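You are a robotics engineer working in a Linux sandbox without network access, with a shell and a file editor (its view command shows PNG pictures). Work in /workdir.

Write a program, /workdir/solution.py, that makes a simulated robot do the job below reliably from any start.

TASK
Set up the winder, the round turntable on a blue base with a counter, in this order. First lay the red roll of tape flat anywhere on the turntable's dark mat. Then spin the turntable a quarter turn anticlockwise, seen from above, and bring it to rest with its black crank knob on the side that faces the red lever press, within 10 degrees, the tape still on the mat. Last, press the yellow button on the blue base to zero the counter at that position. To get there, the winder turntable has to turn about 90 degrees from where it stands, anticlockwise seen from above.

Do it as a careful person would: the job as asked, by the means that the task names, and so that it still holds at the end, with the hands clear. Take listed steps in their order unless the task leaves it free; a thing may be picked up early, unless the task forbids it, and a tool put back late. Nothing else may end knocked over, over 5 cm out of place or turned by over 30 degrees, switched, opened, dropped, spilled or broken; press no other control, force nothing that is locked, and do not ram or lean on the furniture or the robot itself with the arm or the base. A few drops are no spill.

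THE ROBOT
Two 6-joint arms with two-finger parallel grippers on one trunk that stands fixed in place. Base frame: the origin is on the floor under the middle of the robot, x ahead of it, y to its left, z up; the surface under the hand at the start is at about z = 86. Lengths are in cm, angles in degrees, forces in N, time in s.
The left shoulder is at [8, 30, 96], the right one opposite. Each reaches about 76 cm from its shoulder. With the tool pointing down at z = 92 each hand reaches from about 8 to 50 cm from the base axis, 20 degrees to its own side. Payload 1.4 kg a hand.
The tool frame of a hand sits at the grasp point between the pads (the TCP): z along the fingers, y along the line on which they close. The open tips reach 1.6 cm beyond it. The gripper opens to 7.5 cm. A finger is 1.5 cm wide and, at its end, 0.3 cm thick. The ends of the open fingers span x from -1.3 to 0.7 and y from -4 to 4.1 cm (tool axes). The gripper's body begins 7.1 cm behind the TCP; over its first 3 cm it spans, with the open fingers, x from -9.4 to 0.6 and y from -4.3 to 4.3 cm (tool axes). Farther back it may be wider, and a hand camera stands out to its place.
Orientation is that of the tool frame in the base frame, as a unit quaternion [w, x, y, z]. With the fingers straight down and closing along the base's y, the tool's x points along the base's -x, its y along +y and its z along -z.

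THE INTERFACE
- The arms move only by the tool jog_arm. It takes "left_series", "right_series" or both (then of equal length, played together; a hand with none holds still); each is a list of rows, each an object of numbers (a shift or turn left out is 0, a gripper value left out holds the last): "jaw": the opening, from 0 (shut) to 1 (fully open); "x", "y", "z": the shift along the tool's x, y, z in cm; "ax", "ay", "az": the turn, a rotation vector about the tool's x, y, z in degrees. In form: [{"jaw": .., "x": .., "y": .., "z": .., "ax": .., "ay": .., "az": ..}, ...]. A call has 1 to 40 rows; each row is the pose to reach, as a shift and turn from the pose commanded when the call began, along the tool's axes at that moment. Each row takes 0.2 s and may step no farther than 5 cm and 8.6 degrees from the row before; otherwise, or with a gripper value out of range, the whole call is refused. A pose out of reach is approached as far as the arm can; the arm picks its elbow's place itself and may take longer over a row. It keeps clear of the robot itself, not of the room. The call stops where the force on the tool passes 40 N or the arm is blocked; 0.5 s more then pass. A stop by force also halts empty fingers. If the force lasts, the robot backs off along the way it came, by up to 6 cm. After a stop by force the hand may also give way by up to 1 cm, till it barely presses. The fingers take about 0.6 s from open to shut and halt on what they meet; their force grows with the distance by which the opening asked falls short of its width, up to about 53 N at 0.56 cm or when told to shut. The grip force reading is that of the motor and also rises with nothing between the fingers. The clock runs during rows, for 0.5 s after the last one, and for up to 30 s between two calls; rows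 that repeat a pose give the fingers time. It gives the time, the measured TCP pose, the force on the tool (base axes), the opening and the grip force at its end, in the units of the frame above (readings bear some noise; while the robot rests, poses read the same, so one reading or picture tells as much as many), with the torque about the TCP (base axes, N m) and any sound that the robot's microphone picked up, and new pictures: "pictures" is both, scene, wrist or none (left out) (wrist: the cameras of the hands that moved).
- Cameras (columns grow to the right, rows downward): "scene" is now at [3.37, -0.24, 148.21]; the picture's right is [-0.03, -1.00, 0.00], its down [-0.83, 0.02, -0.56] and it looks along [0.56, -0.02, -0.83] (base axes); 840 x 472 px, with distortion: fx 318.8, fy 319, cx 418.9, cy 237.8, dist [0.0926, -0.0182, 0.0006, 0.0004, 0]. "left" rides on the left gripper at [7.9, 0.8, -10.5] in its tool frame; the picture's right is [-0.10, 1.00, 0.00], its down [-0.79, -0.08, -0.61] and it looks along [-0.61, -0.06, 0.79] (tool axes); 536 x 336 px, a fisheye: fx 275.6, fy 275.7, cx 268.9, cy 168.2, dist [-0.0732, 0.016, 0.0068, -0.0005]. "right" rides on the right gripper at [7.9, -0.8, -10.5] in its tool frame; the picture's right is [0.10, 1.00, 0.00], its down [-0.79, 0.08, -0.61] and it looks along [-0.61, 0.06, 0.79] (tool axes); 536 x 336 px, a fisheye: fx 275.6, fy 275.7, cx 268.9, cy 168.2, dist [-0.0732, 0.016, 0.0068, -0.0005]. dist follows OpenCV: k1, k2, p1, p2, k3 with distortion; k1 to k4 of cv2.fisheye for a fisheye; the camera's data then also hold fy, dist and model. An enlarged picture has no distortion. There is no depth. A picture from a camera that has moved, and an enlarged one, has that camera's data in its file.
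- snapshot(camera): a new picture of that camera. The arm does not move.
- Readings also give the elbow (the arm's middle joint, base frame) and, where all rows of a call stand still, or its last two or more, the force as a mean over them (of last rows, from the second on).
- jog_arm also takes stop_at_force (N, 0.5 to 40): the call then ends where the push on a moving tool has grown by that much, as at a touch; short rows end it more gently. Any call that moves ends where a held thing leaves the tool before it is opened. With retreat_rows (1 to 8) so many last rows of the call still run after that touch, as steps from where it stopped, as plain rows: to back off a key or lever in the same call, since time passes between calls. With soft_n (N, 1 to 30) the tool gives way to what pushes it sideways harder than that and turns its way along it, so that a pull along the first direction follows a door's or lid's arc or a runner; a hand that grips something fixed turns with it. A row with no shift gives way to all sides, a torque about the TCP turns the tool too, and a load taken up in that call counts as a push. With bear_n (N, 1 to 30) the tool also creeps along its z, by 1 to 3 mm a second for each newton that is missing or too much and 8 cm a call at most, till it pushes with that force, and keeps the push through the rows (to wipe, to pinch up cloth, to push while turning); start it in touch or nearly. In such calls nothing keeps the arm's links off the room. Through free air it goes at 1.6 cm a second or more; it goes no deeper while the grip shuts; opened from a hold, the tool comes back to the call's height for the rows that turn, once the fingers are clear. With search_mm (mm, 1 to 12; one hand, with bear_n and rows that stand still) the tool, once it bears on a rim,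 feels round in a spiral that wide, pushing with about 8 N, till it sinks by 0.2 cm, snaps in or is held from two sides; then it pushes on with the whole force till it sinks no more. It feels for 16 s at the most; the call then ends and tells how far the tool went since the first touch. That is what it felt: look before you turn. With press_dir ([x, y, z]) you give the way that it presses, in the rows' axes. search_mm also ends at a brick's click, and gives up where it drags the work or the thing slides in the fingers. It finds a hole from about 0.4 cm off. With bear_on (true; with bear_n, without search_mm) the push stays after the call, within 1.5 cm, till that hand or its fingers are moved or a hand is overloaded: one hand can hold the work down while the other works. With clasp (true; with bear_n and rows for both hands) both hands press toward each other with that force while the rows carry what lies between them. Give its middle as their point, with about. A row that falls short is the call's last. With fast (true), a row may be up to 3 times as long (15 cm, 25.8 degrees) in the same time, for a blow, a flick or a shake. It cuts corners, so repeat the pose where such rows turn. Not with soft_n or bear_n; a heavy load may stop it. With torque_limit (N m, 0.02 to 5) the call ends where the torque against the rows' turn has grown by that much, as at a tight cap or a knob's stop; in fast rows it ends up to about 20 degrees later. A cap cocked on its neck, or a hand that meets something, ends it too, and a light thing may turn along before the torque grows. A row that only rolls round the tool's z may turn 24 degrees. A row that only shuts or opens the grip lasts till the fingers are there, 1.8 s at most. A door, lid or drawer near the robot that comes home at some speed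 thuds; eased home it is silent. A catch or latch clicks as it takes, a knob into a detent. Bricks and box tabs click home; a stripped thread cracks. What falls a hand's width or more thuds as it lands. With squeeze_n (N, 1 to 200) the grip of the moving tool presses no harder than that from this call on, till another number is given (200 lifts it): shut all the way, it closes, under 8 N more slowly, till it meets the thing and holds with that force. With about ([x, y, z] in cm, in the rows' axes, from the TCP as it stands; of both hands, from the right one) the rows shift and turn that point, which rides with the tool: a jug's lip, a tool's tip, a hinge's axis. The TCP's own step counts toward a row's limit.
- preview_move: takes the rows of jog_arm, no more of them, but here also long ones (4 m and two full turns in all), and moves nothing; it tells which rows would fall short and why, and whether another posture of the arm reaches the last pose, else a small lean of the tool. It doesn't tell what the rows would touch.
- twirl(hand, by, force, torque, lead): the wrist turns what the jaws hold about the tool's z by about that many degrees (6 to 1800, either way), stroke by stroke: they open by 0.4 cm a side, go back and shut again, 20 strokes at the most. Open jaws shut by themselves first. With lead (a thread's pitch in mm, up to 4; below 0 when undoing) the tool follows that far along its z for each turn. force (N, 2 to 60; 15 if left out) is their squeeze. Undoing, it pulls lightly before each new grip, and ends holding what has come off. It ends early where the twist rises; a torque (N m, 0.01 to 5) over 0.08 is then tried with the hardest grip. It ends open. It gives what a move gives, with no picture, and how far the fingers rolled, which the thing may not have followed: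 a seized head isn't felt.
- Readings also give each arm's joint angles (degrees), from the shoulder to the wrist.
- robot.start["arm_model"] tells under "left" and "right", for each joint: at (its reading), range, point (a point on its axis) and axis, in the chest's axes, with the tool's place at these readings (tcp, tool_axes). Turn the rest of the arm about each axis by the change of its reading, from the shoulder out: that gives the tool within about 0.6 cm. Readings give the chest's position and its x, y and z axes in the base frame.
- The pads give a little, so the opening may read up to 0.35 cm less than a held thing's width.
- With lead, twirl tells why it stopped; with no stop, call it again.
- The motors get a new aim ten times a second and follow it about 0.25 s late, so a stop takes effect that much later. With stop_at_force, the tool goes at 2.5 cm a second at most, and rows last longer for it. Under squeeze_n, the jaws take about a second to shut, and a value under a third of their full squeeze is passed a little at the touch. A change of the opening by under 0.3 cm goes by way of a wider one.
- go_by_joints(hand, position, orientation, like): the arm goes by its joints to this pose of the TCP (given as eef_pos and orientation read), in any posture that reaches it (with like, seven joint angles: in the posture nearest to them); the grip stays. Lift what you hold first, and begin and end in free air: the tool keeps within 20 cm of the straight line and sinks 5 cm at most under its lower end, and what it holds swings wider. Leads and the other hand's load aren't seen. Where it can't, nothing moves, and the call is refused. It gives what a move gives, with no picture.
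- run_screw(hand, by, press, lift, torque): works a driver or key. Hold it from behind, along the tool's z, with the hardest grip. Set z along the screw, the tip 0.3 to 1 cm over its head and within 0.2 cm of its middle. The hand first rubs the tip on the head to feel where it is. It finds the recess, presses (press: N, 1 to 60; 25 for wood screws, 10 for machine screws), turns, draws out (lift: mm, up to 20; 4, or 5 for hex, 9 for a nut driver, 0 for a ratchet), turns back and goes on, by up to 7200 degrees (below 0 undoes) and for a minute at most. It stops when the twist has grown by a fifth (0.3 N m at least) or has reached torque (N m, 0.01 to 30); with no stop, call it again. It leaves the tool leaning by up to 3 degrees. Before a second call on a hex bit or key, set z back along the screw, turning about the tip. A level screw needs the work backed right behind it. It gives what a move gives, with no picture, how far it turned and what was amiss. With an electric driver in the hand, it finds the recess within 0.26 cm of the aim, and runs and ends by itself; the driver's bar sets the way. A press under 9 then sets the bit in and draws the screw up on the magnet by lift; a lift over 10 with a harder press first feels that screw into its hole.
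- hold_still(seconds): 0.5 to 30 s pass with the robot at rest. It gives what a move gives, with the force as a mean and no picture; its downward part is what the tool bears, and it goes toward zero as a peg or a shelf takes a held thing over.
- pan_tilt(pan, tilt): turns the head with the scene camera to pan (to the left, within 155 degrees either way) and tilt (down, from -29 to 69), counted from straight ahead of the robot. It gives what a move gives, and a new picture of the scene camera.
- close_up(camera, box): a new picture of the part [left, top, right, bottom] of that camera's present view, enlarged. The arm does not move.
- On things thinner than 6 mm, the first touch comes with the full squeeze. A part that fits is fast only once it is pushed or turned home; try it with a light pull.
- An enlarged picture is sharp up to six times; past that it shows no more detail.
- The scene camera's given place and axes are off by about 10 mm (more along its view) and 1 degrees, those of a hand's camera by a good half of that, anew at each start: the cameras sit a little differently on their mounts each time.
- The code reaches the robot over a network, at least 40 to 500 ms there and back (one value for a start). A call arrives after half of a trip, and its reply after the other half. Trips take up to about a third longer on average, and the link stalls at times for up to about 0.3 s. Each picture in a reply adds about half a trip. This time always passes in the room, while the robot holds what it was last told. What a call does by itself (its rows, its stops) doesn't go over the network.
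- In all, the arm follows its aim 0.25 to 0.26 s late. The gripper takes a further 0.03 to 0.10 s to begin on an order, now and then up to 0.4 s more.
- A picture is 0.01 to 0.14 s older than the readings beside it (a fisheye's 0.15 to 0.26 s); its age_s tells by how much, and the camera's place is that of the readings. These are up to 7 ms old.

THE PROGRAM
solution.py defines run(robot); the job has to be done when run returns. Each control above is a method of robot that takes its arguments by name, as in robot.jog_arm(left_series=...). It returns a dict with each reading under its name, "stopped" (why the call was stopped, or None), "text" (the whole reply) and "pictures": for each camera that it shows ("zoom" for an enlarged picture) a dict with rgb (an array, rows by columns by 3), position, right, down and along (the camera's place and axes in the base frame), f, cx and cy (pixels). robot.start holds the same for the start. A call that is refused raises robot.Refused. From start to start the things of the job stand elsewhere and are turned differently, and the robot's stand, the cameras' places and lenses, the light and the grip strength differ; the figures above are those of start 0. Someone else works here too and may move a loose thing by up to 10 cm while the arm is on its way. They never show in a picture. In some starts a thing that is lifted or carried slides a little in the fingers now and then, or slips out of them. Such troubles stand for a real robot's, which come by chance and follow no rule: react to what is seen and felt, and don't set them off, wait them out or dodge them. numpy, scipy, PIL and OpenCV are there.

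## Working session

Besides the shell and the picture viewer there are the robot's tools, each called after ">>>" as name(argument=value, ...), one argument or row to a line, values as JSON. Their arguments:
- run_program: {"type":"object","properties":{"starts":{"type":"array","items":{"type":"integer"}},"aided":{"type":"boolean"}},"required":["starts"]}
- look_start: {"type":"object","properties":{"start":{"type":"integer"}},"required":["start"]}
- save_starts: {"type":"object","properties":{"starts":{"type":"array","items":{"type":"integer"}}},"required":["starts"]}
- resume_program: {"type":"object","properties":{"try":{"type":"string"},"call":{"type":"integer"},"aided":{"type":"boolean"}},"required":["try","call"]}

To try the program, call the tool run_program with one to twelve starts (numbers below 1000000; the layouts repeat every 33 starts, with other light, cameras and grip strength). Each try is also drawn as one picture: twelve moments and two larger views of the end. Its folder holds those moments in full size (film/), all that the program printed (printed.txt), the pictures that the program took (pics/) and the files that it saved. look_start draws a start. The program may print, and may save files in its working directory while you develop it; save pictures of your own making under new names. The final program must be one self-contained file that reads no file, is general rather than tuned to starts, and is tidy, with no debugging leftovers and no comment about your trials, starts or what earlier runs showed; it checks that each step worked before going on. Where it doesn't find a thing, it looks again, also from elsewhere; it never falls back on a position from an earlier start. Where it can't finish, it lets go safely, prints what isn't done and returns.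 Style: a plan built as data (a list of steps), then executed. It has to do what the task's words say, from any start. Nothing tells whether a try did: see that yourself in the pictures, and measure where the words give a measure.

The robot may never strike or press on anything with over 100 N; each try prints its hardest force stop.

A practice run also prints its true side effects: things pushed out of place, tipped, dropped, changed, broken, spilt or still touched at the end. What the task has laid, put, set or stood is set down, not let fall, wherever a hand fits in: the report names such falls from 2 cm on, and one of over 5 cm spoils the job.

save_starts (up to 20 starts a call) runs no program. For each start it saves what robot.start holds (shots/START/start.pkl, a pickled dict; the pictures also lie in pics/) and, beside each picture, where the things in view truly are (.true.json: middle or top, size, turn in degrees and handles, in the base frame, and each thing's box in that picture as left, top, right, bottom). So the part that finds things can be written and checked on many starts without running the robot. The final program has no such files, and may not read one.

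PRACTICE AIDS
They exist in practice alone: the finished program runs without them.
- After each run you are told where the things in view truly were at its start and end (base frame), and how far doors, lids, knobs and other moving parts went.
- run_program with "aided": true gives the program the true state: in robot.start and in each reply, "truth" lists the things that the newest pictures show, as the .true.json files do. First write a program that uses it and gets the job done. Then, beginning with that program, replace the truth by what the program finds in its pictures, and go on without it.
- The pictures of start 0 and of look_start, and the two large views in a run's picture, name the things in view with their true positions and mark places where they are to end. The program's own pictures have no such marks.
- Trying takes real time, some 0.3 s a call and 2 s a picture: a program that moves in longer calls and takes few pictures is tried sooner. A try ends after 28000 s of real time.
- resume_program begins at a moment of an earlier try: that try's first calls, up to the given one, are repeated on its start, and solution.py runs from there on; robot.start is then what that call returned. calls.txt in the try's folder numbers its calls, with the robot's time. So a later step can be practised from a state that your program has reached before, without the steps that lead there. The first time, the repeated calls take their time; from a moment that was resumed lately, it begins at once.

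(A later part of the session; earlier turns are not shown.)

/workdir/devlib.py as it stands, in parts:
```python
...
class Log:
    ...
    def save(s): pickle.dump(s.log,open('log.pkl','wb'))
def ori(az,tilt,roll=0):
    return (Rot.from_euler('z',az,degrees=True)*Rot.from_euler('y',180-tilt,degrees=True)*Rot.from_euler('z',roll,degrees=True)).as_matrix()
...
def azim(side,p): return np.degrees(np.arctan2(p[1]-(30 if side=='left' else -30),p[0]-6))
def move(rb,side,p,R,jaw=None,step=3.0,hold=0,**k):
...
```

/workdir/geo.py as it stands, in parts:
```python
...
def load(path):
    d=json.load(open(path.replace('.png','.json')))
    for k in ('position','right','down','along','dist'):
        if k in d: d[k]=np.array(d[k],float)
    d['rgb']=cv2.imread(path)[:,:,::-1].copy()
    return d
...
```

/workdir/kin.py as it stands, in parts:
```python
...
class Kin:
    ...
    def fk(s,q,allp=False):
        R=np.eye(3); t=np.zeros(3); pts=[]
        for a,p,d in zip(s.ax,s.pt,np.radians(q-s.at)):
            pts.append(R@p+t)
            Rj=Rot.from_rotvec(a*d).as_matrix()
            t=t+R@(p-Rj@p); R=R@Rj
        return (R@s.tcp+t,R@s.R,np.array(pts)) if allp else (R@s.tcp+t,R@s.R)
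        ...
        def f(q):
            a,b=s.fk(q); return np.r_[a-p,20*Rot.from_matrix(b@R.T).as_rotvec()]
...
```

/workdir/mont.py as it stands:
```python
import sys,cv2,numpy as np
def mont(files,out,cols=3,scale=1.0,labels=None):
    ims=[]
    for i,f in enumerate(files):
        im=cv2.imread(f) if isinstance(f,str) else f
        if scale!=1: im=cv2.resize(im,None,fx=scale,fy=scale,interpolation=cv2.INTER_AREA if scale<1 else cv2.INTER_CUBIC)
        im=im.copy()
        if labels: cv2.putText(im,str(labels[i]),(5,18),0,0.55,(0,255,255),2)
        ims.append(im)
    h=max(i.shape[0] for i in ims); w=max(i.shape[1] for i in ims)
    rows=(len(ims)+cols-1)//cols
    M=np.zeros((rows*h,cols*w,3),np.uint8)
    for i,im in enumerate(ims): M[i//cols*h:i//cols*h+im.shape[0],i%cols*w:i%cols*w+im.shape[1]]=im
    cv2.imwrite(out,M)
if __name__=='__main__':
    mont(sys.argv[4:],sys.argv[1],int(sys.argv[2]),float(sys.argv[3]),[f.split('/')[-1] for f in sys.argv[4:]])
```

```bash
cd /workdir; cat > vis.py <<'E'
import numpy as np, cv2
from scipy.optimize import least_squares
from scipy.ndimage import map_coordinates
from scipy.spatial.transform import Rotation

def frame(R=np.eye(3), t=(0,0,0)):
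    T=np.eye(4); T[:3,:3]=R; T[:3,3]=t; return T
def apply(T,P): return np.asarray(P,float)@T[:3,:3].T+T[:3,3]
def turn(v): return Rotation.from_rotvec(v,degrees=True).as_matrix()
def rotvec(R): return Rotation.from_matrix(R).as_rotvec(degrees=True)
inv=np.linalg.inv
def ring(r,z,c=(0,0),n=72):
    a=np.linspace(0,2*np.pi,n,endpoint=False)
    return np.c_[c[0]+r*np.cos(a),c[1]+r*np.sin(a),np.full(n,z)]
class View:
    def __init__(s,p):
        s.rgb=p['rgb'].astype(np.float32)
        s.pose=frame(Rotation.from_matrix(np.c_[p['right'],p['down'],p['along']]).as_matrix(),p['position'])
        s.f=np.array([p['f'],p.get('fy',p['f'])]); s.c=np.array([p['cx'],p['cy']])
        s.fisheye=p.get('model')=='fisheye'; s.dist=np.array(p.get('dist',np.zeros(5)),float)
        r,g,b=np.moveaxis(cv2.GaussianBlur(s.rgb,(0,0),0.7),2,0)
        s.ch={'dark':-60*np.log((r+g+b)/3+15),'yellow':np.minimum(r,g)-b,'red':r-(g+b)/2,'blue':b-r,'core':g}
    def project(s,P):
        k=s.dist
        if s.fisheye:
            rho=np.hypot(P[:,0],P[:,1])+1e-9; a=np.arctan2(rho,P[:,2])
            return P[:,:2]*(a*np.polyval([*k[::-1],1],a*a)/rho)[:,None]*s.f+s.c
        x,y=(P[:,:2]/np.maximum(P[:,2:],1e-3)).T; q=x*x+y*y; g=np.polyval([k[4],k[1],k[0],1],q)
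        return np.c_[x*g+2*k[2]*x*y+k[3]*(q+2*x*x),y*g+k[2]*(q+2*y*y)+2*k[3]*x*y]*s.f+s.c
    def rays(s,uv):
        n=((np.atleast_2d(uv)-s.c)/s.f)[:,None].astype(float)
        n=(cv2.fisheye.undistortPoints if s.fisheye else cv2.undistortPoints)(n,np.eye(3),s.dist)[:,0]
        return np.c_[n,np.ones(len(n))]
def outline(v,T,P,closed=True,step=3.):
    uv=v.project(apply(T,P))
    if closed:
        k=cv2.convexHull(uv.astype(np.float32),returnPoints=False)[:,0]; k=np.r_[k,k[0]]; P=P[k]; uv=uv[k]
    L=np.r_[0,np.cumsum(np.linalg.norm(np.diff(uv,axis=0),axis=1))]
    s=np.linspace(0,L[-1],int(np.clip(L[-1]/step,16,160))+1); 
    X=np.c_[[np.interp(s,L,c) for c in P.T]].T; u=v.project(apply(T,X)); d=np.diff(u,axis=0)
    X=(X[1:]+X[:-1])/2
    return X,v.project(apply(T,X)),np.c_[d[:,1],-d[:,0]]/np.linalg.norm(d,axis=1)[:,None]
def edges(ch,u,n,reach,least):
    s=np.arange(-reach-1.5,reach+1.6,.5); pts=u[:,None]+n[:,None]*s[:,None]
    val=map_coordinates(ch,[pts[...,1],pts[...,0]],order=1,cval=np.nan)
    g=np.nan_to_num(val[:,:-4]-val[:,4:]); s=s[2:-2]
    k=1+np.argmax((g*(1-.4*(s/reach)**2))[:,1:-1],1); i=np.arange(len(u)); a,b,c=g[i,k-1],g[i,k],g[i,k+1]
    off=s[k]+np.clip(.25*(a-c)/np.minimum(a-2*b+c,-1e-6),-.5,.5)
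    return u+n*off[:,None],(b>least)&~np.isnan(val).any(1)
def fit(v,pose,x0,sigma,parts,reaches=(12,8,5,3,2),start=None):
    x=np.array(x0 if start is None else start,float)
    for reach in reaches:
        T=pose(x); D=[]
        for P,ch,least,closed in parts:
            X,u,n=outline(v,T,P,closed); e,ok=edges(v.ch[ch],u,n,reach,least); D.append((X,e,n,ok))
        X,e,n,ok=(np.concatenate(c) for c in zip(*D))
        for _ in range(3):
            def miss(x): return ((v.project(apply(pose(x),X))-e)*n).sum(1)
            r=miss(x); J=np.c_[[(miss(x+d)-r)/1e-3 for d in np.eye(len(x))*1e-3]].T
            w=ok/(1+(r/(reach/3))**2)/(reach/2)**2
            x=x-np.linalg.solve(J.T@(J*w[:,None])+np.diag(1/np.square(sigma)),J.T@(w*r)+(x-x0)/np.square(sigma))
    T=pose(x)
    return x,[float(np.mean(ok&(np.abs(((v.project(apply(T,X))-e)*n).sum(1))<1.2))) for X,e,n,ok in D],D
def shift_search(v,T,parts,reach):
    score=0
    for P,ch,least,closed in parts:
        X,u,n=outline(v,T,P,closed,5.); c=cv2.GaussianBlur(v.ch[ch],(0,0),1.5)
        d=np.stack(np.meshgrid(*[np.arange(-reach,reach+1,2.)]*2),-1).reshape(-1,1,2)
        a,b=(map_coordinates(c,np.moveaxis((u+d+k*n)[...,::-1],2,0),order=0,cval=np.nan) for k in (-2.5,2.5))
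        score=score+np.clip(np.nan_to_num(a-b)/(2*least),-1,1).mean(1)
    return d[np.argmax(score),0]
FINGER=np.array([(-2.55,3.75,-1.15),(-1.97,3.75,-.18),(-1.53,3.75,.45),(-.48,3.75,1.56),(.5,3.75,1.57),(.6,4.05,1.55),(.6,4.21,.63),(.6,4.51,-1.05),(.6,5.07,-2.46),(.6,5.56,-3.62)])
def read_pose(r,side):
    q=r[side+'_orientation']; return frame(Rotation.from_quat([*q[1:],q[0]]).as_matrix(),r[side+'_eef_pos'])
def calib(v,mount):
    parts=[(FINGER,'dark',10,False),((FINGER*[1,-1,1])[::-1],'dark',10,False)]
    pose=lambda x: frame(turn(x[3:]),x[:3])@inv(mount)
    d=shift_search(v,inv(mount),parts,36)
    x,q,D=fit(v,pose,np.zeros(6),[.4]*3+[.4]*3,parts,(6,4,3,2),np.r_[d/v.f*13,0,0,0,0])
    return inv(pose(x)),q,x,D
MAT=(ring(11.2,0),'dark',8,True)
BUTTON=(np.r_[ring(.93,-1.35,(-16.1,-3.5),24),ring(.8,-1.2,(-16.1,-3.5),24),ring(.93,-2.0,(-16.1,-3.5),24)],'yellow',15,True)
def draw(v,D,z=2):
    im=cv2.resize(v.rgb[:,:,::-1].astype(np.uint8),None,fx=z,fy=z,interpolation=cv2.INTER_CUBIC)
    for X,e,n,ok in D:
        for p,o in zip(e,ok): cv2.circle(im,tuple(np.round((p+.5)*z-.5).astype(int)),1,(0,255,0) if o else (0,0,255),-1)
    return im
E
cat > t1.py <<'E'
from vis import *
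import pickle,sys,time
from mont import mont
np.set_printoptions(precision=2,suppress=True,linewidth=170)
ims=[]
for run in sys.argv[1:]:
    log=pickle.load(open(f'runs/{run}/log.pkl','rb'))
    W=frame(t=[t for t in log[0][2]['truth'] if t['name']=='winder mat'][0]['top']); mount=None; print(run)
    for name,k,r in log:
        if name!='jog_arm' or not r['pictures']: continue
        side='left' if 'left_series' in k else 'right'
        v=View(r['pictures'][side]); H=read_pose(r,side); nominal=inv(H)@v.pose
        if k['pictures']=='wrist': 
            if r[side+'_width']>7: mount,q,x,D=calib(v,nominal); print('cal',q,x); ims.append(draw(v,D))
            continue
        m2,q2,x2,_=calib(v,nominal)
        # hand pose: x[:3] shift, x[3:] turn about the TCP
        pose=lambda x: inv(frame(turn(x[3:])@H[:3,:3],H[:3,3]+x[:3])@mount)@W
        d=shift_search(v,pose(np.zeros(6)),[MAT,BUTTON],50)
        w=np.degrees(v.pose[:3,:3]@[d[1]/v.f[1],-d[0]/v.f[0],0])*.7
        x,q,D=fit(v,pose,np.zeros(6),[2]*3+[5]*3,[MAT,BUTTON],start=np.r_[0,0,0,w])
        print(np.array(r[side+'_joint angles'])[[0,1,3,4,5,6]],'x',x,'q',np.array(q),'cal',x2[:3]); ims.append(draw(v,D))
mont(ims[:6],'v/m.png',3,.5)
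E
python3 t1.py 004_start0 004_start2 004_start7
```

```text
004_start0
cal [0.8833333333333333, 0.7213114754098361] [ 0.18  0.1  -0.44 -0.11  0.06  0.06]
[13.8 34.  49.1 72.5 89.8 -0.1] x [-1.12  0.35  1.47  2.3  -4.23 -1.87] q [0.83 1.  ] cal [ 0.15  0.1  -0.49]
[13.8 16.3 80.6 43.5 90.2  0. ] x [-1.32  0.34  1.91  2.79 -4.06 -1.25] q [0.92 0.72] cal [ 0.15  0.1  -0.56]
[12.3 25.9 64.4 44.2 90.2  0. ] x [ 2.77  0.84 -0.21 -4.4  -1.4   1.31] q [0.46 0.  ] cal [ 0.15  0.14 -0.56]
[13.7 30.9 71.6 32.7 89.9 -0.1] x [ 2.32 -0.24  0.06 -1.66 -3.37 -0.64] q [0.51 0.  ] cal [ 0.14  0.12 -0.54]
[19.8 30.8 74.1 25.  89.8  0.1] x [-1.59  0.36  1.95  3.17 -3.37 -0.03] q [0.93 0.  ] cal [ 0.18  0.15 -0.55]
[ 6.5 23.5 85.6 21.  90.   0.1] x [-0.01  1.64  1.35 -2.98 -4.33 -3.46] q [0.29 0.55] cal [ 0.15  0.11 -0.52]
[  2.   26.1  80.3  26.2  71.4 -16.2] x [ 0.31  1.83  1.33 -2.69 -3.24 -5.4 ] q [0.51 0.07] cal [ 0.17  0.1  -0.57]
[ 7.  26.6 82.8 10.8 89.9 -0.1] x [ 0.79  0.41 -0.43 -1.86 -8.72  0.09] q [0.27 0.  ] cal [ 0.15  0.1  -0.53]
[11.2 22.2 96.3 11.6 90.4  0.4] x [ -1.05  -1.01  -1.35   2.99 -10.04  -1.08] q [0.28 0.  ] cal [ 0.14  0.13 -0.5 ]
[ 13.1  11.6 104.5  24.2  90.   -0.1] x [-0.94  1.61  1.56 -2.36 -4.12 -4.58] q [0.32 0.63] cal [ 0.16  0.12 -0.5 ]
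[13.1 28.9 52.2 74.4 90.   0.1] x [ 2.55 -1.33  0.78  7.38 -0.59  1.94] q [0.5  0.18] cal [ 0.13  0.1  -0.48]
[13.7 33.5 49.6 71.7 89.9 -0.1] x [-1.13  0.37  1.5   2.33 -4.26 -1.86] q [0.84 1.  ] cal [ 0.16  0.1  -0.47]
004_start2
cal [0.9, 0.7377049180327869] [ 0.28 -0.45 -0.67 -0.23 -0.02 -0.1 ]
[16.  51.5 16.7 85.7 90.3  1. ] x [-0.72 -0.3   0.68  0.15 -1.01 -0.27] q [0.74 0.94] cal [ 0.3  -0.42 -0.68]
[17.8 31.9 58.6 50.  89.9 -0.1] x [-1.22 -0.24  0.79  0.05 -0.48 -0.67] q [0.88 1.  ] cal [ 0.27 -0.43 -0.77]
[15.9 53.2 18.9 63.6 89.8 -0.2] x [-1.   -0.1   0.89  0.19 -0.55  0.17] q [0.91 0.  ] cal [ 0.3  -0.42 -0.74]
[17.1 50.9 38.6 46.1 90.   0. ] x [-0.92 -0.14  0.62  0.34 -0.35 -0.73] q [0.89 0.89] cal [ 0.29 -0.43 -0.74]
[22.6 51.6 39.6 38.9 90.1  0.1] x [-0.93  0.06  0.59  0.34 -0.14 -0.71] q [0.92 0.  ] cal [ 0.29 -0.42 -0.79]
[10.6 37.9 63.1 29.  89.9  0. ] x [-0.98 -0.18  0.54  0.36 -0.31  0.14] q [0.89 0.69] cal [ 0.28 -0.42 -0.74]
[  6.8  40.8  57.7  34.3  71.9 -16.2] x [-0.9  -0.54  0.6   0.21 -0.31  0.26] q [0.86 1.  ] cal [ 0.35 -0.42 -0.76]
[10.9 41.4 59.6 19.1 89.9  0. ] x [-0.83 -0.43  0.54  0.42 -0.36 -0.16] q [0.8 0. ] cal [ 0.32 -0.4  -0.77]
[15.1 36.1 75.2 19.  90.2  0.2] x [-0.92 -0.32  0.49  0.35 -0.53 -0.44] q [0.83 0.63] cal [ 0.28 -0.4  -0.81]
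[17.3 24.7 86.7 29.3 89.9  0. ] x [-1.29 -0.33  0.59  0.22 -0.66 -0.83] q [0.65 0.61] cal [ 0.3  -0.42 -0.75]
[17.4 49.5 18.1 83.5 89.9 -0.1] x [-1.16 -0.2   1.1   0.13 -0.58 -0.59] q [0.83 1.  ] cal [ 0.28 -0.43 -0.73]
[17.4 50.4 17.7 84.  89.8 -0.2] x [-1.13 -0.17  1.08 -0.   -0.68 -0.75] q [0.82 1.  ] cal [ 0.27 -0.41 -0.72]
004_start7
cal [0.9464285714285714, 0.8392857142857143] [ 0.45 -0.26  0.48 -0.05  0.15  0.  ]
[30.  51.  19.1 83.4 91.3  2. ] x [-1.34  1.45  0.13  1.9   1.95  0.93] q [0.74 1.  ] cal [ 0.47 -0.31  0.53]
[32.7 34.3 55.7 50.5 89.7 -0.2] x [-0.84  1.02  0.02  1.31  1.5   1.13] q [0.85 0.83] cal [ 0.49 -0.32  0.52]
[29.9 52.7 17.9 64.  89.9 -0.1] x [-1.14  0.72 -0.18  0.91  1.62  0.78] q [0.91 0.65] cal [ 0.47 -0.29  0.52]
[26.9 44.6 47.9 42.2 90.1 -0.1] x [-0.77  0.77 -0.16  0.96  1.86  0.39] q [0.9 1. ] cal [ 0.47 -0.25  0.51]
[21.6 32.2 72.3 25.3 90.1  0.1] x [-0.54  1.11 -0.23  0.72  2.08 -0.11] q [0.85 0.7 ] cal [ 0.45 -0.31  0.48]
[32.8 53.4 35.8 41.1 89.9  0. ] x [-0.85  0.43 -0.36  0.95  1.85  1.  ] q [0.91 0.68] cal [ 0.47 -0.29  0.45]
[ 36.4  61.2  20.4  51.6 108.1  15.7] x [-0.89  0.56 -0.46  1.06  1.15  1.49] q [0.94 0.63] cal [ 0.46 -0.31  0.47]
[30.1 50.8 43.6 25.8 90.2  0. ] x [-0.68  0.17 -0.58  0.71  2.11  1.01] q [0.75 0.  ] cal [ 0.48 -0.3   0.52]
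[30.3 38.6 71.  20.5 89.9 -0.2] x [-0.78  0.88 -0.46  1.19  2.09  0.58] q [0.87 0.6 ] cal [ 0.48 -0.27  0.51]
[34.9 30.  79.2 31.  90.   0. ] x [-0.77  1.43 -0.13  1.42  1.57  0.28] q [0.69 0.33] cal [ 0.49 -0.3   0.54]
[34.9 51.  20.  78.1 89.7 -0.2] x [-1.1   1.16 -0.02  1.73  1.42  1.14] q [0.79 0.88] cal [ 0.51 -0.29  0.53]
[34.9 51.  20.  78.1 89.7 -0.2] x [-1.09  1.17  0.2   1.52  1.11  1.06] q [0.8  0.94] cal [ 0.48 -0.3   0.52]
```

View /workdir/v/m.png

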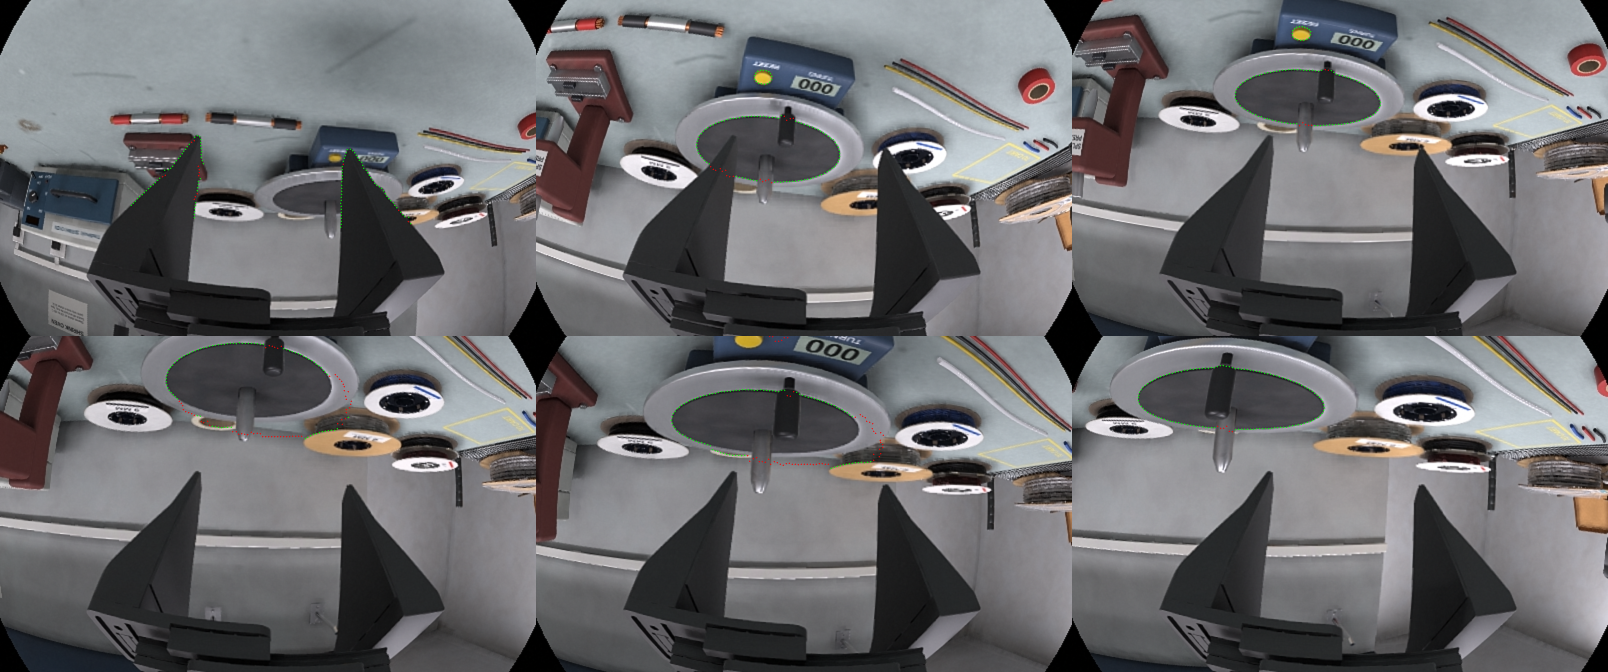

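```bash
cd /workdir; cat > solution.py <<'E'
import sys; sys.path.insert(0,'/workdir')
from devlib import *
def run(robot):
    rb=Log(robot)
    try:
        s='right'
        p0,_=pose(rb.last,s)
        move(rb,'left',np.array([45,14,92.]),ori(-75,42))
        move(rb,s,p0+[0,0,6],ori(0,25))
        for tilt in (30,45,52,60):
            p=np.array([54,-12,94.+(tilt>55)]); R=ori(azim(s,p),tilt)
            move(rb,s,p,R); move(rb,s,p,R,jaw=0.,hold=1)
            z=p[2]
            dn=pose(rb.last,s)[1].T@[0,0,-1.]
            tot=0
            for d in [3]+[.6]*10:
                r=rb.jog_arm(right_series=[dict(zip('xyz',map(float,dn*d)))]*3); tot+=d
                print(tilt,'cmd %.2f'%(z-tot),r['right_eef_pos'],r['right_contact_force'],r['right_torque'],r['stopped'])
                if r['right_eef_pos'][2]-(z-tot)>2.2: break
            rb.snapshot(camera='left')
            move(rb,s,p,R)
    finally: rb.save(); print('.'*1900)
E
```

```text
(no output)
```

>>> run_program(
  starts=[2],
)

```text
start 2: the program ran to its end; ended at 78 s after 61 calls; force stops 0; side effects: none; picture: runs/005_start2/film.png
truly, at the start (base frame, cm): insulating tape middle [53.6, 7.8, 86.9], turned 92.0 degrees; winder mat top [82.0, -12.0, 91.3], turned -90.0 degrees; winder turntable middle [81.8, -12.0, 91.0], turned to 0.0 degrees (shut 0.0, open 360.0); counter reset button middle [65.9, -15.5, 89.7], slid to -0.0 (shut 0.0, open 0.3); test splice middle [52.4, -30.0, 86.8], turned -94.0 degrees; test splice middle [52.4, -45.0, 86.8], turned -89.0 degrees; red cut wire middle [62.3, 15.5, 86.2]; black cut heat-shrink sleeve middle [61.7, 45.5, 86.4]; black cut wire middle [63.2, 14.8, 86.2]; red cut heat-shrink sleeve middle [64.0, 43.5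, 86.4]; yellow cut wire middle [64.1, 14.1, 86.2]; blue cut heat-shrink sleeve middle [66.3, 41.5, 86.4]; cut length of spiral wrap middle [67.9, 15.5, 86.3]; press ram middle [71.5, -42.0, 101.5], slid to -0.0 (shut 0.0, open 3.8); blue tubing reel middle [79.5, 13.0, 87.4], turned -90.0 degrees; press lever middle [71.8, -45.6, 114.0], turned to -0.0 degrees (shut 0.0, open 70.0)
truly, at the end (base frame, cm): insulating tape middle [53.6, 7.8, 86.9], turned 92.0 degrees; winder mat top [82.0, -12.0, 91.3], turned -90.0 degrees; winder turntable middle [81.8, -12.0, 91.0], turned to 0.0 degrees (shut 0.0, open 360.0); counter reset button middle [65.9, -15.5, 89.7], slid to -0.0 (shut 0.0, open 0.3); red cut wire middle [62.3, 15.5, 86.2]; test splice middle [52.4, -30.0, 86.8], turned -94.0 degrees; black cut wire middle [63.2, 14.8, 86.2]; yellow cut wire middle [64.1, 14.1, 86.2]; cut length of spiral wrap middle [67.9, 15.5, 86.3]; blue tubing reel middle [79.5, 13.0, 87.4], turned -90.0 degrees; blue cut heat-shrink sleeve middle [66.3, 41.5, 86.4]; red cut heat-shrink sleeve middle [64.0, 43.5, 86.4]; press ram middle [71.5, -42.0, 101.5], slid to -0.0 (shut 0.0, open 3.8); black cut heat-shrink sleeve middle [61.7, 45.5, 86.4]; press lever middle [71.8, -45.6, 114.0], turned to -0.0 degrees (shut 0.0, open 70.0)
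truly, parts that move: winder turntable turns from 0 (shut) to 360 (open) degrees: 0 at the start, 0 to 0 on the way, 0 at the end; counter reset button slides from 0 (shut) to 3 (open) mm: -0 at the start, -0 to -0 on the way, -0 at the end; press ram slides from 0 (shut) to 38 (open) mm: -0 at the start, -0 to -0 on the way, -0 at the end; press lever turns from 0 (shut) to 70 (open) degrees: -0 at the start, -0 to -0 on the way, -0 at the end
90.51] [0.1, -0.4, 0.7] [-0.02, 0.06, 0.02] None
60 cmd 89.00 [54.11, -11.91, 89.91] [-0.5, -0.2, 1.7] [-0.04, 0.08, -0.02] None
60 cmd 88.40 [54.11, -11.89, 89.25] [0.2, 0.0, 2.4] [-0.01, 0.04, -0.01] None
60 cmd 87.80 [54.18, -11.92, 89.02] [-0.1, -0.2, 5.5] [-0.38, 1.03, 0.03] None
60 cmd 87.20 [54.17, -11.89, 89.0] [-0.2, -1.0, 9.1] [-0.58, 1.67, 0.07] None
60 cmd 86.60 [54.19, -11.94, 88.97] [-2.1, -1.2, 12.9] [-0.91, 2.34, 0.01] None
right t 77.8 to [ 54. -12.  95.] err [-0.15  0.01 -2.51] [-0.52  0.83  0.12] F [-3.0, -1.5, -2.0] w 0.0 q [20.7, 19.3, 0.0, 113.5, -11.9, 90.1, -0.1] None
......................................................................................................................................................................................................................................................................................................................................................................................................................................................................................................................................................................................................................................................................................................................................................................................................................................................................................................................................................................................................................................................................................................................................................................................................................................................................................................................................................................................................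......................................................................................................................................................................................................................................................................................................................................................................................................................................................................................................................................................................
```

```bash
cd /workdir; grep -v '^\.\.\.' runs/005_start2/printed.txt | cut -c1-150; python3 -c "
from mont import mont
import glob,cv2
F=sorted(glob.glob('runs/005_start2/pics/*_left.png'))[1:]
mont([cv2.imread(f)[::-1,::-1] for f in F],'v/m.png',2,1.3)"
```

```text
left t 3.7 to [45. 14. 92.] err [-0.17  0.16 -0.01] [0.26 0.23 0.25] F [1.7, 0.7, 0.6] w 7.5 q [12.7, 19.1, 0.0, 100.3, 38.1, 53.9, -54.5] None
right t 5.5 to [ 39.72 -30.33  94.52] err [ 0.11  0.02 -0.13] [-0.14  0.51  0.09] F [5.9, 1.8, 1.5] w 7.5 q [-0.6, 2.2, 0.0, 111.4, 41.9, 89.8, -0.6] 
right t 7.8 to [ 54. -12.  94.] err [-0.23 -0.05  0.56] [ 0.08 -1.08 -0.56] F [-9.8, -3.5, -3.9] w 7.5 q [20.7, 35.0, 0.0, 69.2, 44.6, 90.5, 0.4] None
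right t 8.9 to [ 54. -12.  94.] err [ 0.05 -0.02 -0.03] [0.03 0.21 0.09] F [-10.0, -2.9, -3.0] w 0.0 q [20.5, 37.2, 0.0, 66.5, 46.5, 89.8, -0.1] None
30 cmd 91.00 [54.19, -11.88, 91.51] [-0.1, 0.3, 2.3] [-0.04, 0.03, -0.06] None
30 cmd 90.40 [54.18, -11.93, 90.82] [0.8, 0.5, 1.9] [-0.03, 0.07, -0.06] None
30 cmd 89.80 [54.2, -11.89, 90.27] [0.2, -1.5, 2.1] [-0.05, 0.04, -0.06] None
30 cmd 89.20 [54.12, -11.91, 89.59] [-0.4, -0.4, 1.9] [-0.04, 0.06, -0.04] None
30 cmd 88.60 [54.09, -11.91, 89.06] [-0.3, 0.1, 1.7] [-0.03, 0.01, -0.04] None
30 cmd 88.00 [54.16, -11.9, 88.41] [1.1, -0.7, 1.8] [-0.02, 0.02, -0.03] None
30 cmd 87.40 [54.1, -11.91, 87.84] [-0.9, -0.7, 1.5] [-0.02, 0.01, -0.01] None
30 cmd 86.80 [54.22, -11.86, 87.62] [1.7, 0.8, 4.3] [-0.05, 0.06, -0.06] None
30 cmd 86.20 [54.24, -11.89, 87.59] [3.0, 1.3, 7.9] [-0.06, 0.05, -0.07] None
30 cmd 85.60 [54.22, -11.88, 87.55] [1.8, 1.0, 9.1] [-0.07, 0.09, -0.04] None
30 cmd 85.00 [54.19, -11.87, 87.51] [-1.2, 0.0, 10.8] [-0.05, 0.07, -0.06] None
right t 24.8 to [ 54. -12.  94.] err [-0.03 -0.12 -2.67] [-0.53  1.29  0.13] F [3.6, 1.5, 0.7] w 0.0 q [20.4, 38.5, 0.0, 70.0, 42.8, 89.9, -0.2] None
right t 26.1 to [ 54. -12.  94.] err [ 0.15  0.11 -0.48] [-0.01  0.53  0.32] F [4.8, 2.1, 0.3] w 0.0 q [20.5, 25.3, 0.0, 92.5, 17.7, 89.6, -0.2] None
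right t 27.2 to [ 54. -12.  94.] err [-0.05  0.04 -0.03] [-0.09  0.04  0.11] F [4.8, 2.1, 0.1] w 0.0 q [20.6, 24.3, 0.0, 93.1, 17.7, 90.0, 0.0] None
45 cmd 91.00 [54.13, -11.9, 92.33] [0.7, -0.5, 2.4] [-0.05, 0.02, 0.03] None
45 cmd 90.40 [53.95, -11.96, 91.46] [0.4, -0.3, 2.5] [-0.04, 0.03, 0.06] None
45 cmd 89.80 [53.95, -11.95, 90.93] [0.0, -0.8, 1.5] [-0.06, 0.09, 0.01] None
45 cmd 89.20 [53.99, -11.96, 90.25] [1.0, 0.3, 2.2] [-0.02, 0.05, 0.01] None
45 cmd 88.60 [54.01, -11.97, 89.71] [0.9, 0.2, 2.1] [0.0, 0.09, 0.02] None
45 cmd 88.00 [54.06, -11.95, 89.06] [0.3, -0.4, 2.7] [-0.07, 0.05, 0.02] None
45 cmd 87.40 [54.01, -11.93, 88.5] [0.1, 0.3, 2.2] [-0.04, 0.03, 0.02] None
45 cmd 86.80 [54.06, -11.93, 87.87] [-0.2, 0.0, 2.1] [0.0, 0.08, 0.01] None
45 cmd 86.20 [54.13, -11.95, 87.45] [0.6, 0.1, 3.2] [-0.06, 0.12, 0.02] None
45 cmd 85.60 [54.15, -11.95, 87.41] [-0.3, -1.2, 6.7] [-0.03, 0.07, 0.01] None
45 cmd 85.00 [54.17, -11.95, 87.39] [-2.8, -1.3, 8.7] [-0.03, 0.05, 0.03] None
right t 43.0 to [ 54. -12.  94.] err [-0.32 -0.1  -2.61] [-0.44  1.38  0.06] F [0.5, 0.4, -2.1] w 0.0 q [20.5, 26.1, 0.0, 95.9, 14.5, 89.9, 0.0] None
right t 44.1 to [ 54. -12.  94.] err [0.21 0.13 0.32] [-0.03  0.17 -0.05] F [4.9, 1.5, 0.8] w 0.0 q [20.6, 20.9, 0.0, 101.5, 5.7, 89.9, 0.0] None
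right t 45.3 to [ 54. -12.  94.] err [-0.02  0.01 -0.09] [ 0.11 -0.07  0.  ] F [4.4, 1.3, 1.0] w 0.0 q [20.5, 20.6, 0.0, 103.1, 4.2, 89.9, 0.0] None
52 cmd 91.00 [54.02, -11.95, 92.01] [0.1, 0.1, 2.9] [-0.04, 0.06, -0.02] None
52 cmd 90.40 [54.06, -11.93, 91.38] [1.0, 0.5, 1.7] [-0.03, 0.05, 0.0] None
52 cmd 89.80 [54.08, -11.95, 90.7] [0.6, 0.7, 2.0] [-0.02, 0.06, 0.0] None
52 cmd 89.20 [54.15, -11.96, 90.12] [0.1, 0.7, 2.0] [-0.01, 0.11, 0.01] None
52 cmd 88.60 [54.06, -11.94, 89.49] [-0.3, 0.3, 1.6] [-0.04, 0.1, -0.03] None
52 cmd 88.00 [54.13, -11.95, 88.98] [0.5, -0.1, 1.8] [0.0, 0.05, -0.02] None
52 cmd 87.40 [54.19, -11.91, 88.28] [-0.3, 0.5, 1.5] [0.02, 0.08, 0.02] None
52 cmd 86.80 [54.16, -11.92, 87.77] [0.3, -1.0, 2.7] [-0.02, 0.06, 0.01] None
52 cmd 86.20 [54.3, -11.89, 87.35] [-0.3, -0.1, 3.1] [0.03, 0.07, -0.02] None
52 cmd 85.60 [54.43, -11.82, 87.28] [-1.5, -1.3, 4.3] [0.0, 0.1, -0.01] None
52 cmd 85.00 [54.52, -11.76, 87.23] [-3.0, -1.8, 6.1] [-0.02, 0.14, -0.03] None
right t 61.0 to [ 54. -12.  94.] err [-0.38 -0.21 -2.6 ] [-0.82  2.21  0.01] F [0.2, 0.3, -2.4] w 0.0 q [20.5, 22.8, 0.0, 104.4, 3.2, 89.9, -0.1] None
right t 62.1 to [ 54. -12.  95.] err [0.25 0.07 0.38] [-0.29  0.46  0.08] F [5.8, 2.1, -0.1] w 0.0 q [20.5, 17.2, 0.0, 109.6, -6.3, 89.9, -0.1] None
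right t 63.2 to [ 54. -12.  95.] err [-0.04  0.03 -0.13] [-0.06  0.08  0.05] F [4.4, 1.3, -0.1] w 0.0 q [20.6, 17.0, 0.0, 111.4, -8.3, 90.0, -0.1] Non
60 cmd 92.00 [54.08, -11.9, 93.11] [-0.7, 0.1, 1.2] [0.02, 0.04, 0.04] None
60 cmd 91.40 [54.02, -11.98, 92.25] [0.0, 0.7, 0.9] [-0.01, 0.02, 0.01] None
60 cmd 90.80 [54.1, -11.98, 91.65] [1.0, -0.5, 1.2] [-0.04, 0.05, 0.0] None
60 cmd 90.20 [54.08, -11.96, 91.09] [1.0, 0.5, 2.5] [-0.01, 0.05, 0.0] None
60 cmd 89.60 [54.1, -11.96, 90.51] [0.1, -0.4, 0.7] [-0.02, 0.06, 0.02] None
60 cmd 89.00 [54.11, -11.91, 89.91] [-0.5, -0.2, 1.7] [-0.04, 0.08, -0.02] None
60 cmd 88.40 [54.11, -11.89, 89.25] [0.2, 0.0, 2.4] [-0.01, 0.04, -0.01] None
60 cmd 87.80 [54.18, -11.92, 89.02] [-0.1, -0.2, 5.5] [-0.38, 1.03, 0.03] None
60 cmd 87.20 [54.17, -11.89, 89.0] [-0.2, -1.0, 9.1] [-0.58, 1.67, 0.07] None
60 cmd 86.60 [54.19, -11.94, 88.97] [-2.1, -1.2, 12.9] [-0.91, 2.34, 0.01] None
right t 77.8 to [ 54. -12.  95.] err [-0.15  0.01 -2.51] [-0.52  0.83  0.12] F [-3.0, -1.5, -2.0] w 0.0 q [20.7, 19.3, 0.0, 113.5, -11.9, 90.1, -0.1] 
```

View /workdir/v/m.png

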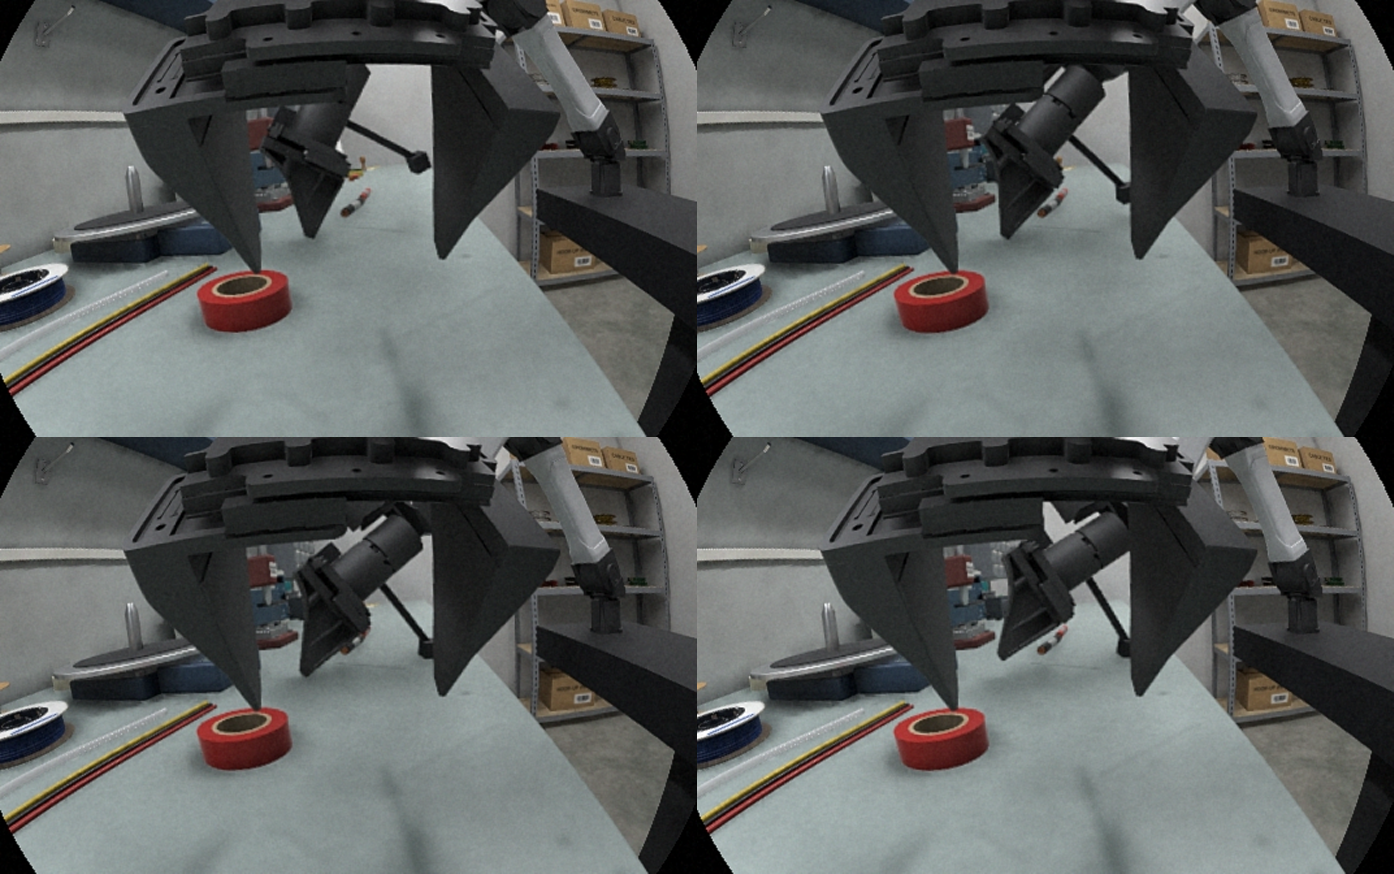

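```bash
cd /workdir; cat > t2.py <<'E'
from vis import *
from kin import Kin
import pickle,sys,time,itertools
np.set_printoptions(precision=2,suppress=True,linewidth=170)
MAT=(ring(11.0,0),'dark',8,True)
data=[];Ks=[]
for ri,run in enumerate(['004_start0','004_start2','004_start7']):
    log=pickle.load(open(f'runs/{run}/log.pkl','rb'))
    W=frame(t=[t for t in log[0][2]['truth'] if t['name']=='winder mat'][0]['top']); prev=np.zeros(6); first=True
    for name,k,r in log:
        if name!='jog_arm' or not r['pictures'] or k['pictures']=='wrist': continue
        side='left' if 'left_series' in k else 'right'
        v=View(r['pictures'][side]); H=read_pose(r,side); nominal=inv(H)@v.pose
        if first: mount=calib(v,nominal)[0]; Ks.append(Kin(log[0][2],side))
        pose=lambda x: inv(frame(turn(x[3:])@H[:3,:3],H[:3,3]+x[:3])@mount)@W
        d=shift_search(v,pose(prev),[MAT,BUTTON],50 if first else 16); first=False
        w=np.degrees(v.pose[:3,:3]@[d[1]/v.f[1],-d[0]/v.f[0],0])*.7
        x,q,D=fit(v,pose,np.zeros(6),[2]*3+[5]*3,[MAT,BUTTON],start=prev+np.r_[0,0,0,w])
        if q[0]>.6: prev=x; data.append((ri,v,H,mount,W,np.array(r[side+'_joint angles'])[[0,1,3,4,5,6]],D,x))
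        print(ri,x,np.array(q))
def res(p,show=False):
    out=[]
    for ri,v,H,mount,W,q,D,x in data:
        dq=p[6+12*ri:12+12*ri]; dm=p[12+12*ri:18+12*ri]; K=Ks[ri]
        a,A=K.fk(q); b,B=K.fk(q+dq)
        Ht=frame(B@A.T@H[:3,:3],H[:3,3]+b-a); T=inv(Ht@frame(turn(dm[3:]),dm[:3])@mount)@W
        rr=[]
        for j,(X,e,n,ok) in enumerate(D):
            if j==0: X=X*p[0]/11.0+[0,0,p[5]]
            else: X=(X-[-16.1,-3.5,-1.2])*[p[1]/.93,p[1]/.93,p[2]]+[-16.1+p[3],-3.5,-1.2+p[4]]
            r=((v.project(apply(T,X))-e)*n).sum(1)[ok]; rr.append(r)
        out+=rr
        if show: print(ri,'rms',np.array([np.median(abs(r)) if len(r) else 0 for r in rr]),b-a,rotvec(B@A.T))
    pri=[p[3:6]/.03]+[np.r_[p[6+12*i:12+12*i]/3,p[12+12*i:15+12*i]/.03,p[15+12*i:18+12*i]/.3] for i in range(3)]
    return np.concatenate(out+pri)
p=least_squares(res,np.r_[11,.93,1,0,0,0,np.zeros(36)],loss='soft_l1').x
res(p,True); print(p[:6]); print(p[6:].reshape(-1,6))
E
python3 t2.py
```

```text
0 [-0.49  0.39  1.17  2.4  -4.53 -1.89] [0.83 0.61]
0 [-0.68  0.38  1.67  2.9  -4.32 -1.24] [0.91 0.61]
0 [-0.78  0.08  1.81  2.83 -4.19  0.17] [0.92 0.  ]
0 [-0.72  0.32  1.69  2.93 -4.21 -1.4 ] [0.91 0.14]
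0 [-1.1   0.26  1.81  3.32 -3.59  0.08] [0.93 0.  ]
0 [-0.74  0.32  1.82  2.39 -4.48 -0.79] [0.89 0.19]
0 [-0.81  0.09  1.79  2.02 -4.05 -0.84] [0.9  0.23]
0 [-0.87 -0.19  2.02  2.68 -4.34  0.36] [0.58 0.  ]
0 [-0.59  0.3   1.94  2.77 -4.43 -0.82] [0.86 0.19]
0 [-0.51  0.19  1.64  2.76 -4.52 -1.22] [0.8  0.28]
0 [-0.48  0.39  1.46  2.44 -4.86 -1.78] [0.85 0.62]
0 [-0.49  0.42  1.22  2.41 -4.52 -1.89] [0.83 0.61]
1 [-0.11 -0.16  0.39  0.24 -0.92 -0.38] [0.74 0.59]
1 [-0.58 -0.14  0.51  0.15 -0.44 -0.65] [0.88 0.63]
1 [-0.43 -0.    0.61  0.26 -0.46  0.21] [0.91 0.  ]
1 [-0.43 -0.08  0.45  0.44 -0.27 -0.68] [0.89 0.55]
1 [-0.43 -0.03  0.44  0.4  -0.04 -0.47] [0.92 0.  ]
1 [-0.48  0.05  0.38  0.42 -0.25  0.01] [0.89 0.37]
1 [-0.5  -0.18  0.46  0.22 -0.21 -0.05] [0.86 0.54]
1 [-0.38 -0.24  0.38  0.5  -0.27 -0.19] [0.8 0. ]
1 [-0.38 -0.2   0.42  0.4  -0.42 -0.42] [0.83 0.18]
1 [-0.67 -0.2   0.44  0.31 -0.64 -0.89] [0.64 0.63]
1 [-0.5  -0.09  0.75  0.19 -0.52 -0.58] [0.83 0.71]
1 [-0.47 -0.08  0.72  0.05 -0.65 -0.71] [0.82 0.71]
2 [-0.7   1.04 -0.28  1.9   1.93  1.44] [0.74 0.62]
2 [-0.17  0.68 -0.26  1.3   1.58  1.58] [0.85 0.5 ]
2 [-0.55  0.42 -0.5   0.91  1.67  1.21] [0.92 0.55]
2 [-0.26  0.43 -0.36  0.95  1.92  0.95] [0.89 0.46]
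2 [-0.19  0.7  -0.34  0.81  2.22  0.45] [0.83 0.57]
2 [-0.25  0.26 -0.55  0.88  1.91  1.41] [0.92 0.21]
2 [-0.26  0.56 -0.65  0.95  1.19  1.65] [0.93 0.21]
2 [-0.24  0.29 -0.75  0.65  2.18  0.32] [0.74 0.  ]
2 [-0.19  0.56 -0.57  1.13  2.19  1.12] [0.86 0.2 ]
2 [-0.04  1.26 -0.32  1.38  1.63  0.38] [0.69 0.33]
2 [-0.39  0.84 -0.4   1.71  1.45  1.56] [0.79 0.59]
2 [-0.4   0.85 -0.18  1.54  1.13  1.46] [0.79 0.59]
0 rms [1.22 0.42] [0.2  0.46 1.42] [ 1.69 -1.65 -1.91]
0 rms [0.21 0.17] [0.38 0.5  1.68] [ 2.19 -1.55 -1.51]
0 rms [0.63 0.  ] [0.21 0.47 1.74] [ 2.31 -1.57 -1.32]
0 rms [0.8  1.51] [0.45 0.55 1.78] [ 2.32 -1.51 -1.35]
0 rms [0.31 0.  ] [0.39 0.6  1.84] [ 2.59 -1.2  -1.16]
0 rms [0.24 0.78] [0.61 0.49 1.83] [ 2.25 -1.77 -1.17]
0 rms [0.87 1.05] [0.5  0.42 1.81] [ 1.91 -1.18 -1.17]
0 rms [2.28 2.74] [0.76 0.58 1.8 ] [ 2.39 -1.6  -1.17]
0 rms [0.25 0.99] [0.78 0.58 1.67] [ 2.17 -1.57 -1.51]
0 rms [1.53 1.97] [0.16 0.44 1.39] [ 1.68 -1.68 -1.91]
0 rms [1.06 0.27] [0.19 0.46 1.43] [ 1.72 -1.65 -1.89]
1 rms [0.34 0.49] [-0.05  0.21 -0.19] [-0.22  0.19 -0.33]
1 rms [0.5  0.43] [-0.17  0.19 -0.28] [-0.08  0.23 -0.35]
1 rms [0.96 0.  ] [-0.07  0.26 -0.23] [-0.01  0.25 -0.35]
1 rms [0.56 0.51] [-0.16  0.25 -0.27] [-0.01  0.25 -0.35]
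1 rms [0.63 0.  ] [-0.19  0.25 -0.27] [ 0.02  0.27 -0.34]
1 rms [0.85 1.27] [-0.19  0.25 -0.3 ] [ 0.08  0.27 -0.34]
1 rms [0.3  0.22] [-0.17  0.26 -0.31] [ 0.03  0.42 -0.33]
1 rms [0.59 0.  ] [-0.18  0.28 -0.3 ] [ 0.2   0.29 -0.31]
1 rms [0.52 1.85] [-0.25  0.21 -0.29] [ 0.06  0.27 -0.34]
1 rms [0.3  0.46] [-0.26  0.15 -0.29] [-0.08  0.23 -0.35]
1 rms [0.28 0.17] [-0.06  0.22 -0.2 ] [-0.2   0.2  -0.34]
1 rms [0.28 0.37] [-0.06  0.22 -0.2 ] [-0.21  0.19 -0.34]
2 rms [2.45 2.44] [-1.09 -0.5  -0.37] [1.76 1.23 1.11]
2 rms [0.79 0.71] [-0.99 -0.63 -0.45] [1.32 1.54 1.24]
2 rms [0.76 1.4 ] [-1.12 -0.74 -0.64] [0.99 1.75 1.25]
2 rms [1.09 0.87] [-1.   -0.88 -0.58] [0.9  1.79 1.25]
2 rms [0.19 0.81] [-0.76 -0.96 -0.56] [0.5  1.96 1.24]
2 rms [0.45 0.29] [-1.16 -0.85 -0.67] [0.9  1.81 1.24]
2 rms [0.42 0.49] [-1.2  -0.77 -0.57] [0.8  1.1  1.17]
2 rms [0.32 0.  ] [-1.04 -1.05 -0.77] [0.38 2.1  1.15]
2 rms [1.11 2.23] [-0.94 -0.88 -0.6 ] [0.81 1.86 1.24]
2 rms [0.23 1.59] [-0.94 -0.62 -0.42] [1.36 1.49 1.24]
2 rms [0.81 0.9 ] [-1.15 -0.46 -0.44] [1.72 1.24 1.17]
2 rms [1.18 0.81] [-1.15 -0.46 -0.44] [1.72 1.24 1.17]
[10.99  0.88  0.82  0.03 -0.17 -0.35]
[[ 0.18 -0.19 -2.6   0.77 -0.23  2.42]
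 [ 1.04  0.02 -0.43 -0.32 -2.9  -0.14]
 [ 0.36 -0.18  0.82 -0.39  0.45  0.55]
 [-0.05 -0.23 -0.5  -0.07 -0.73  0.34]
 [ 1.61  0.87 -1.31  2.47  1.97  2.07]
 [ 0.    1.4   0.41 -0.41  0.18 -0.35]]
```

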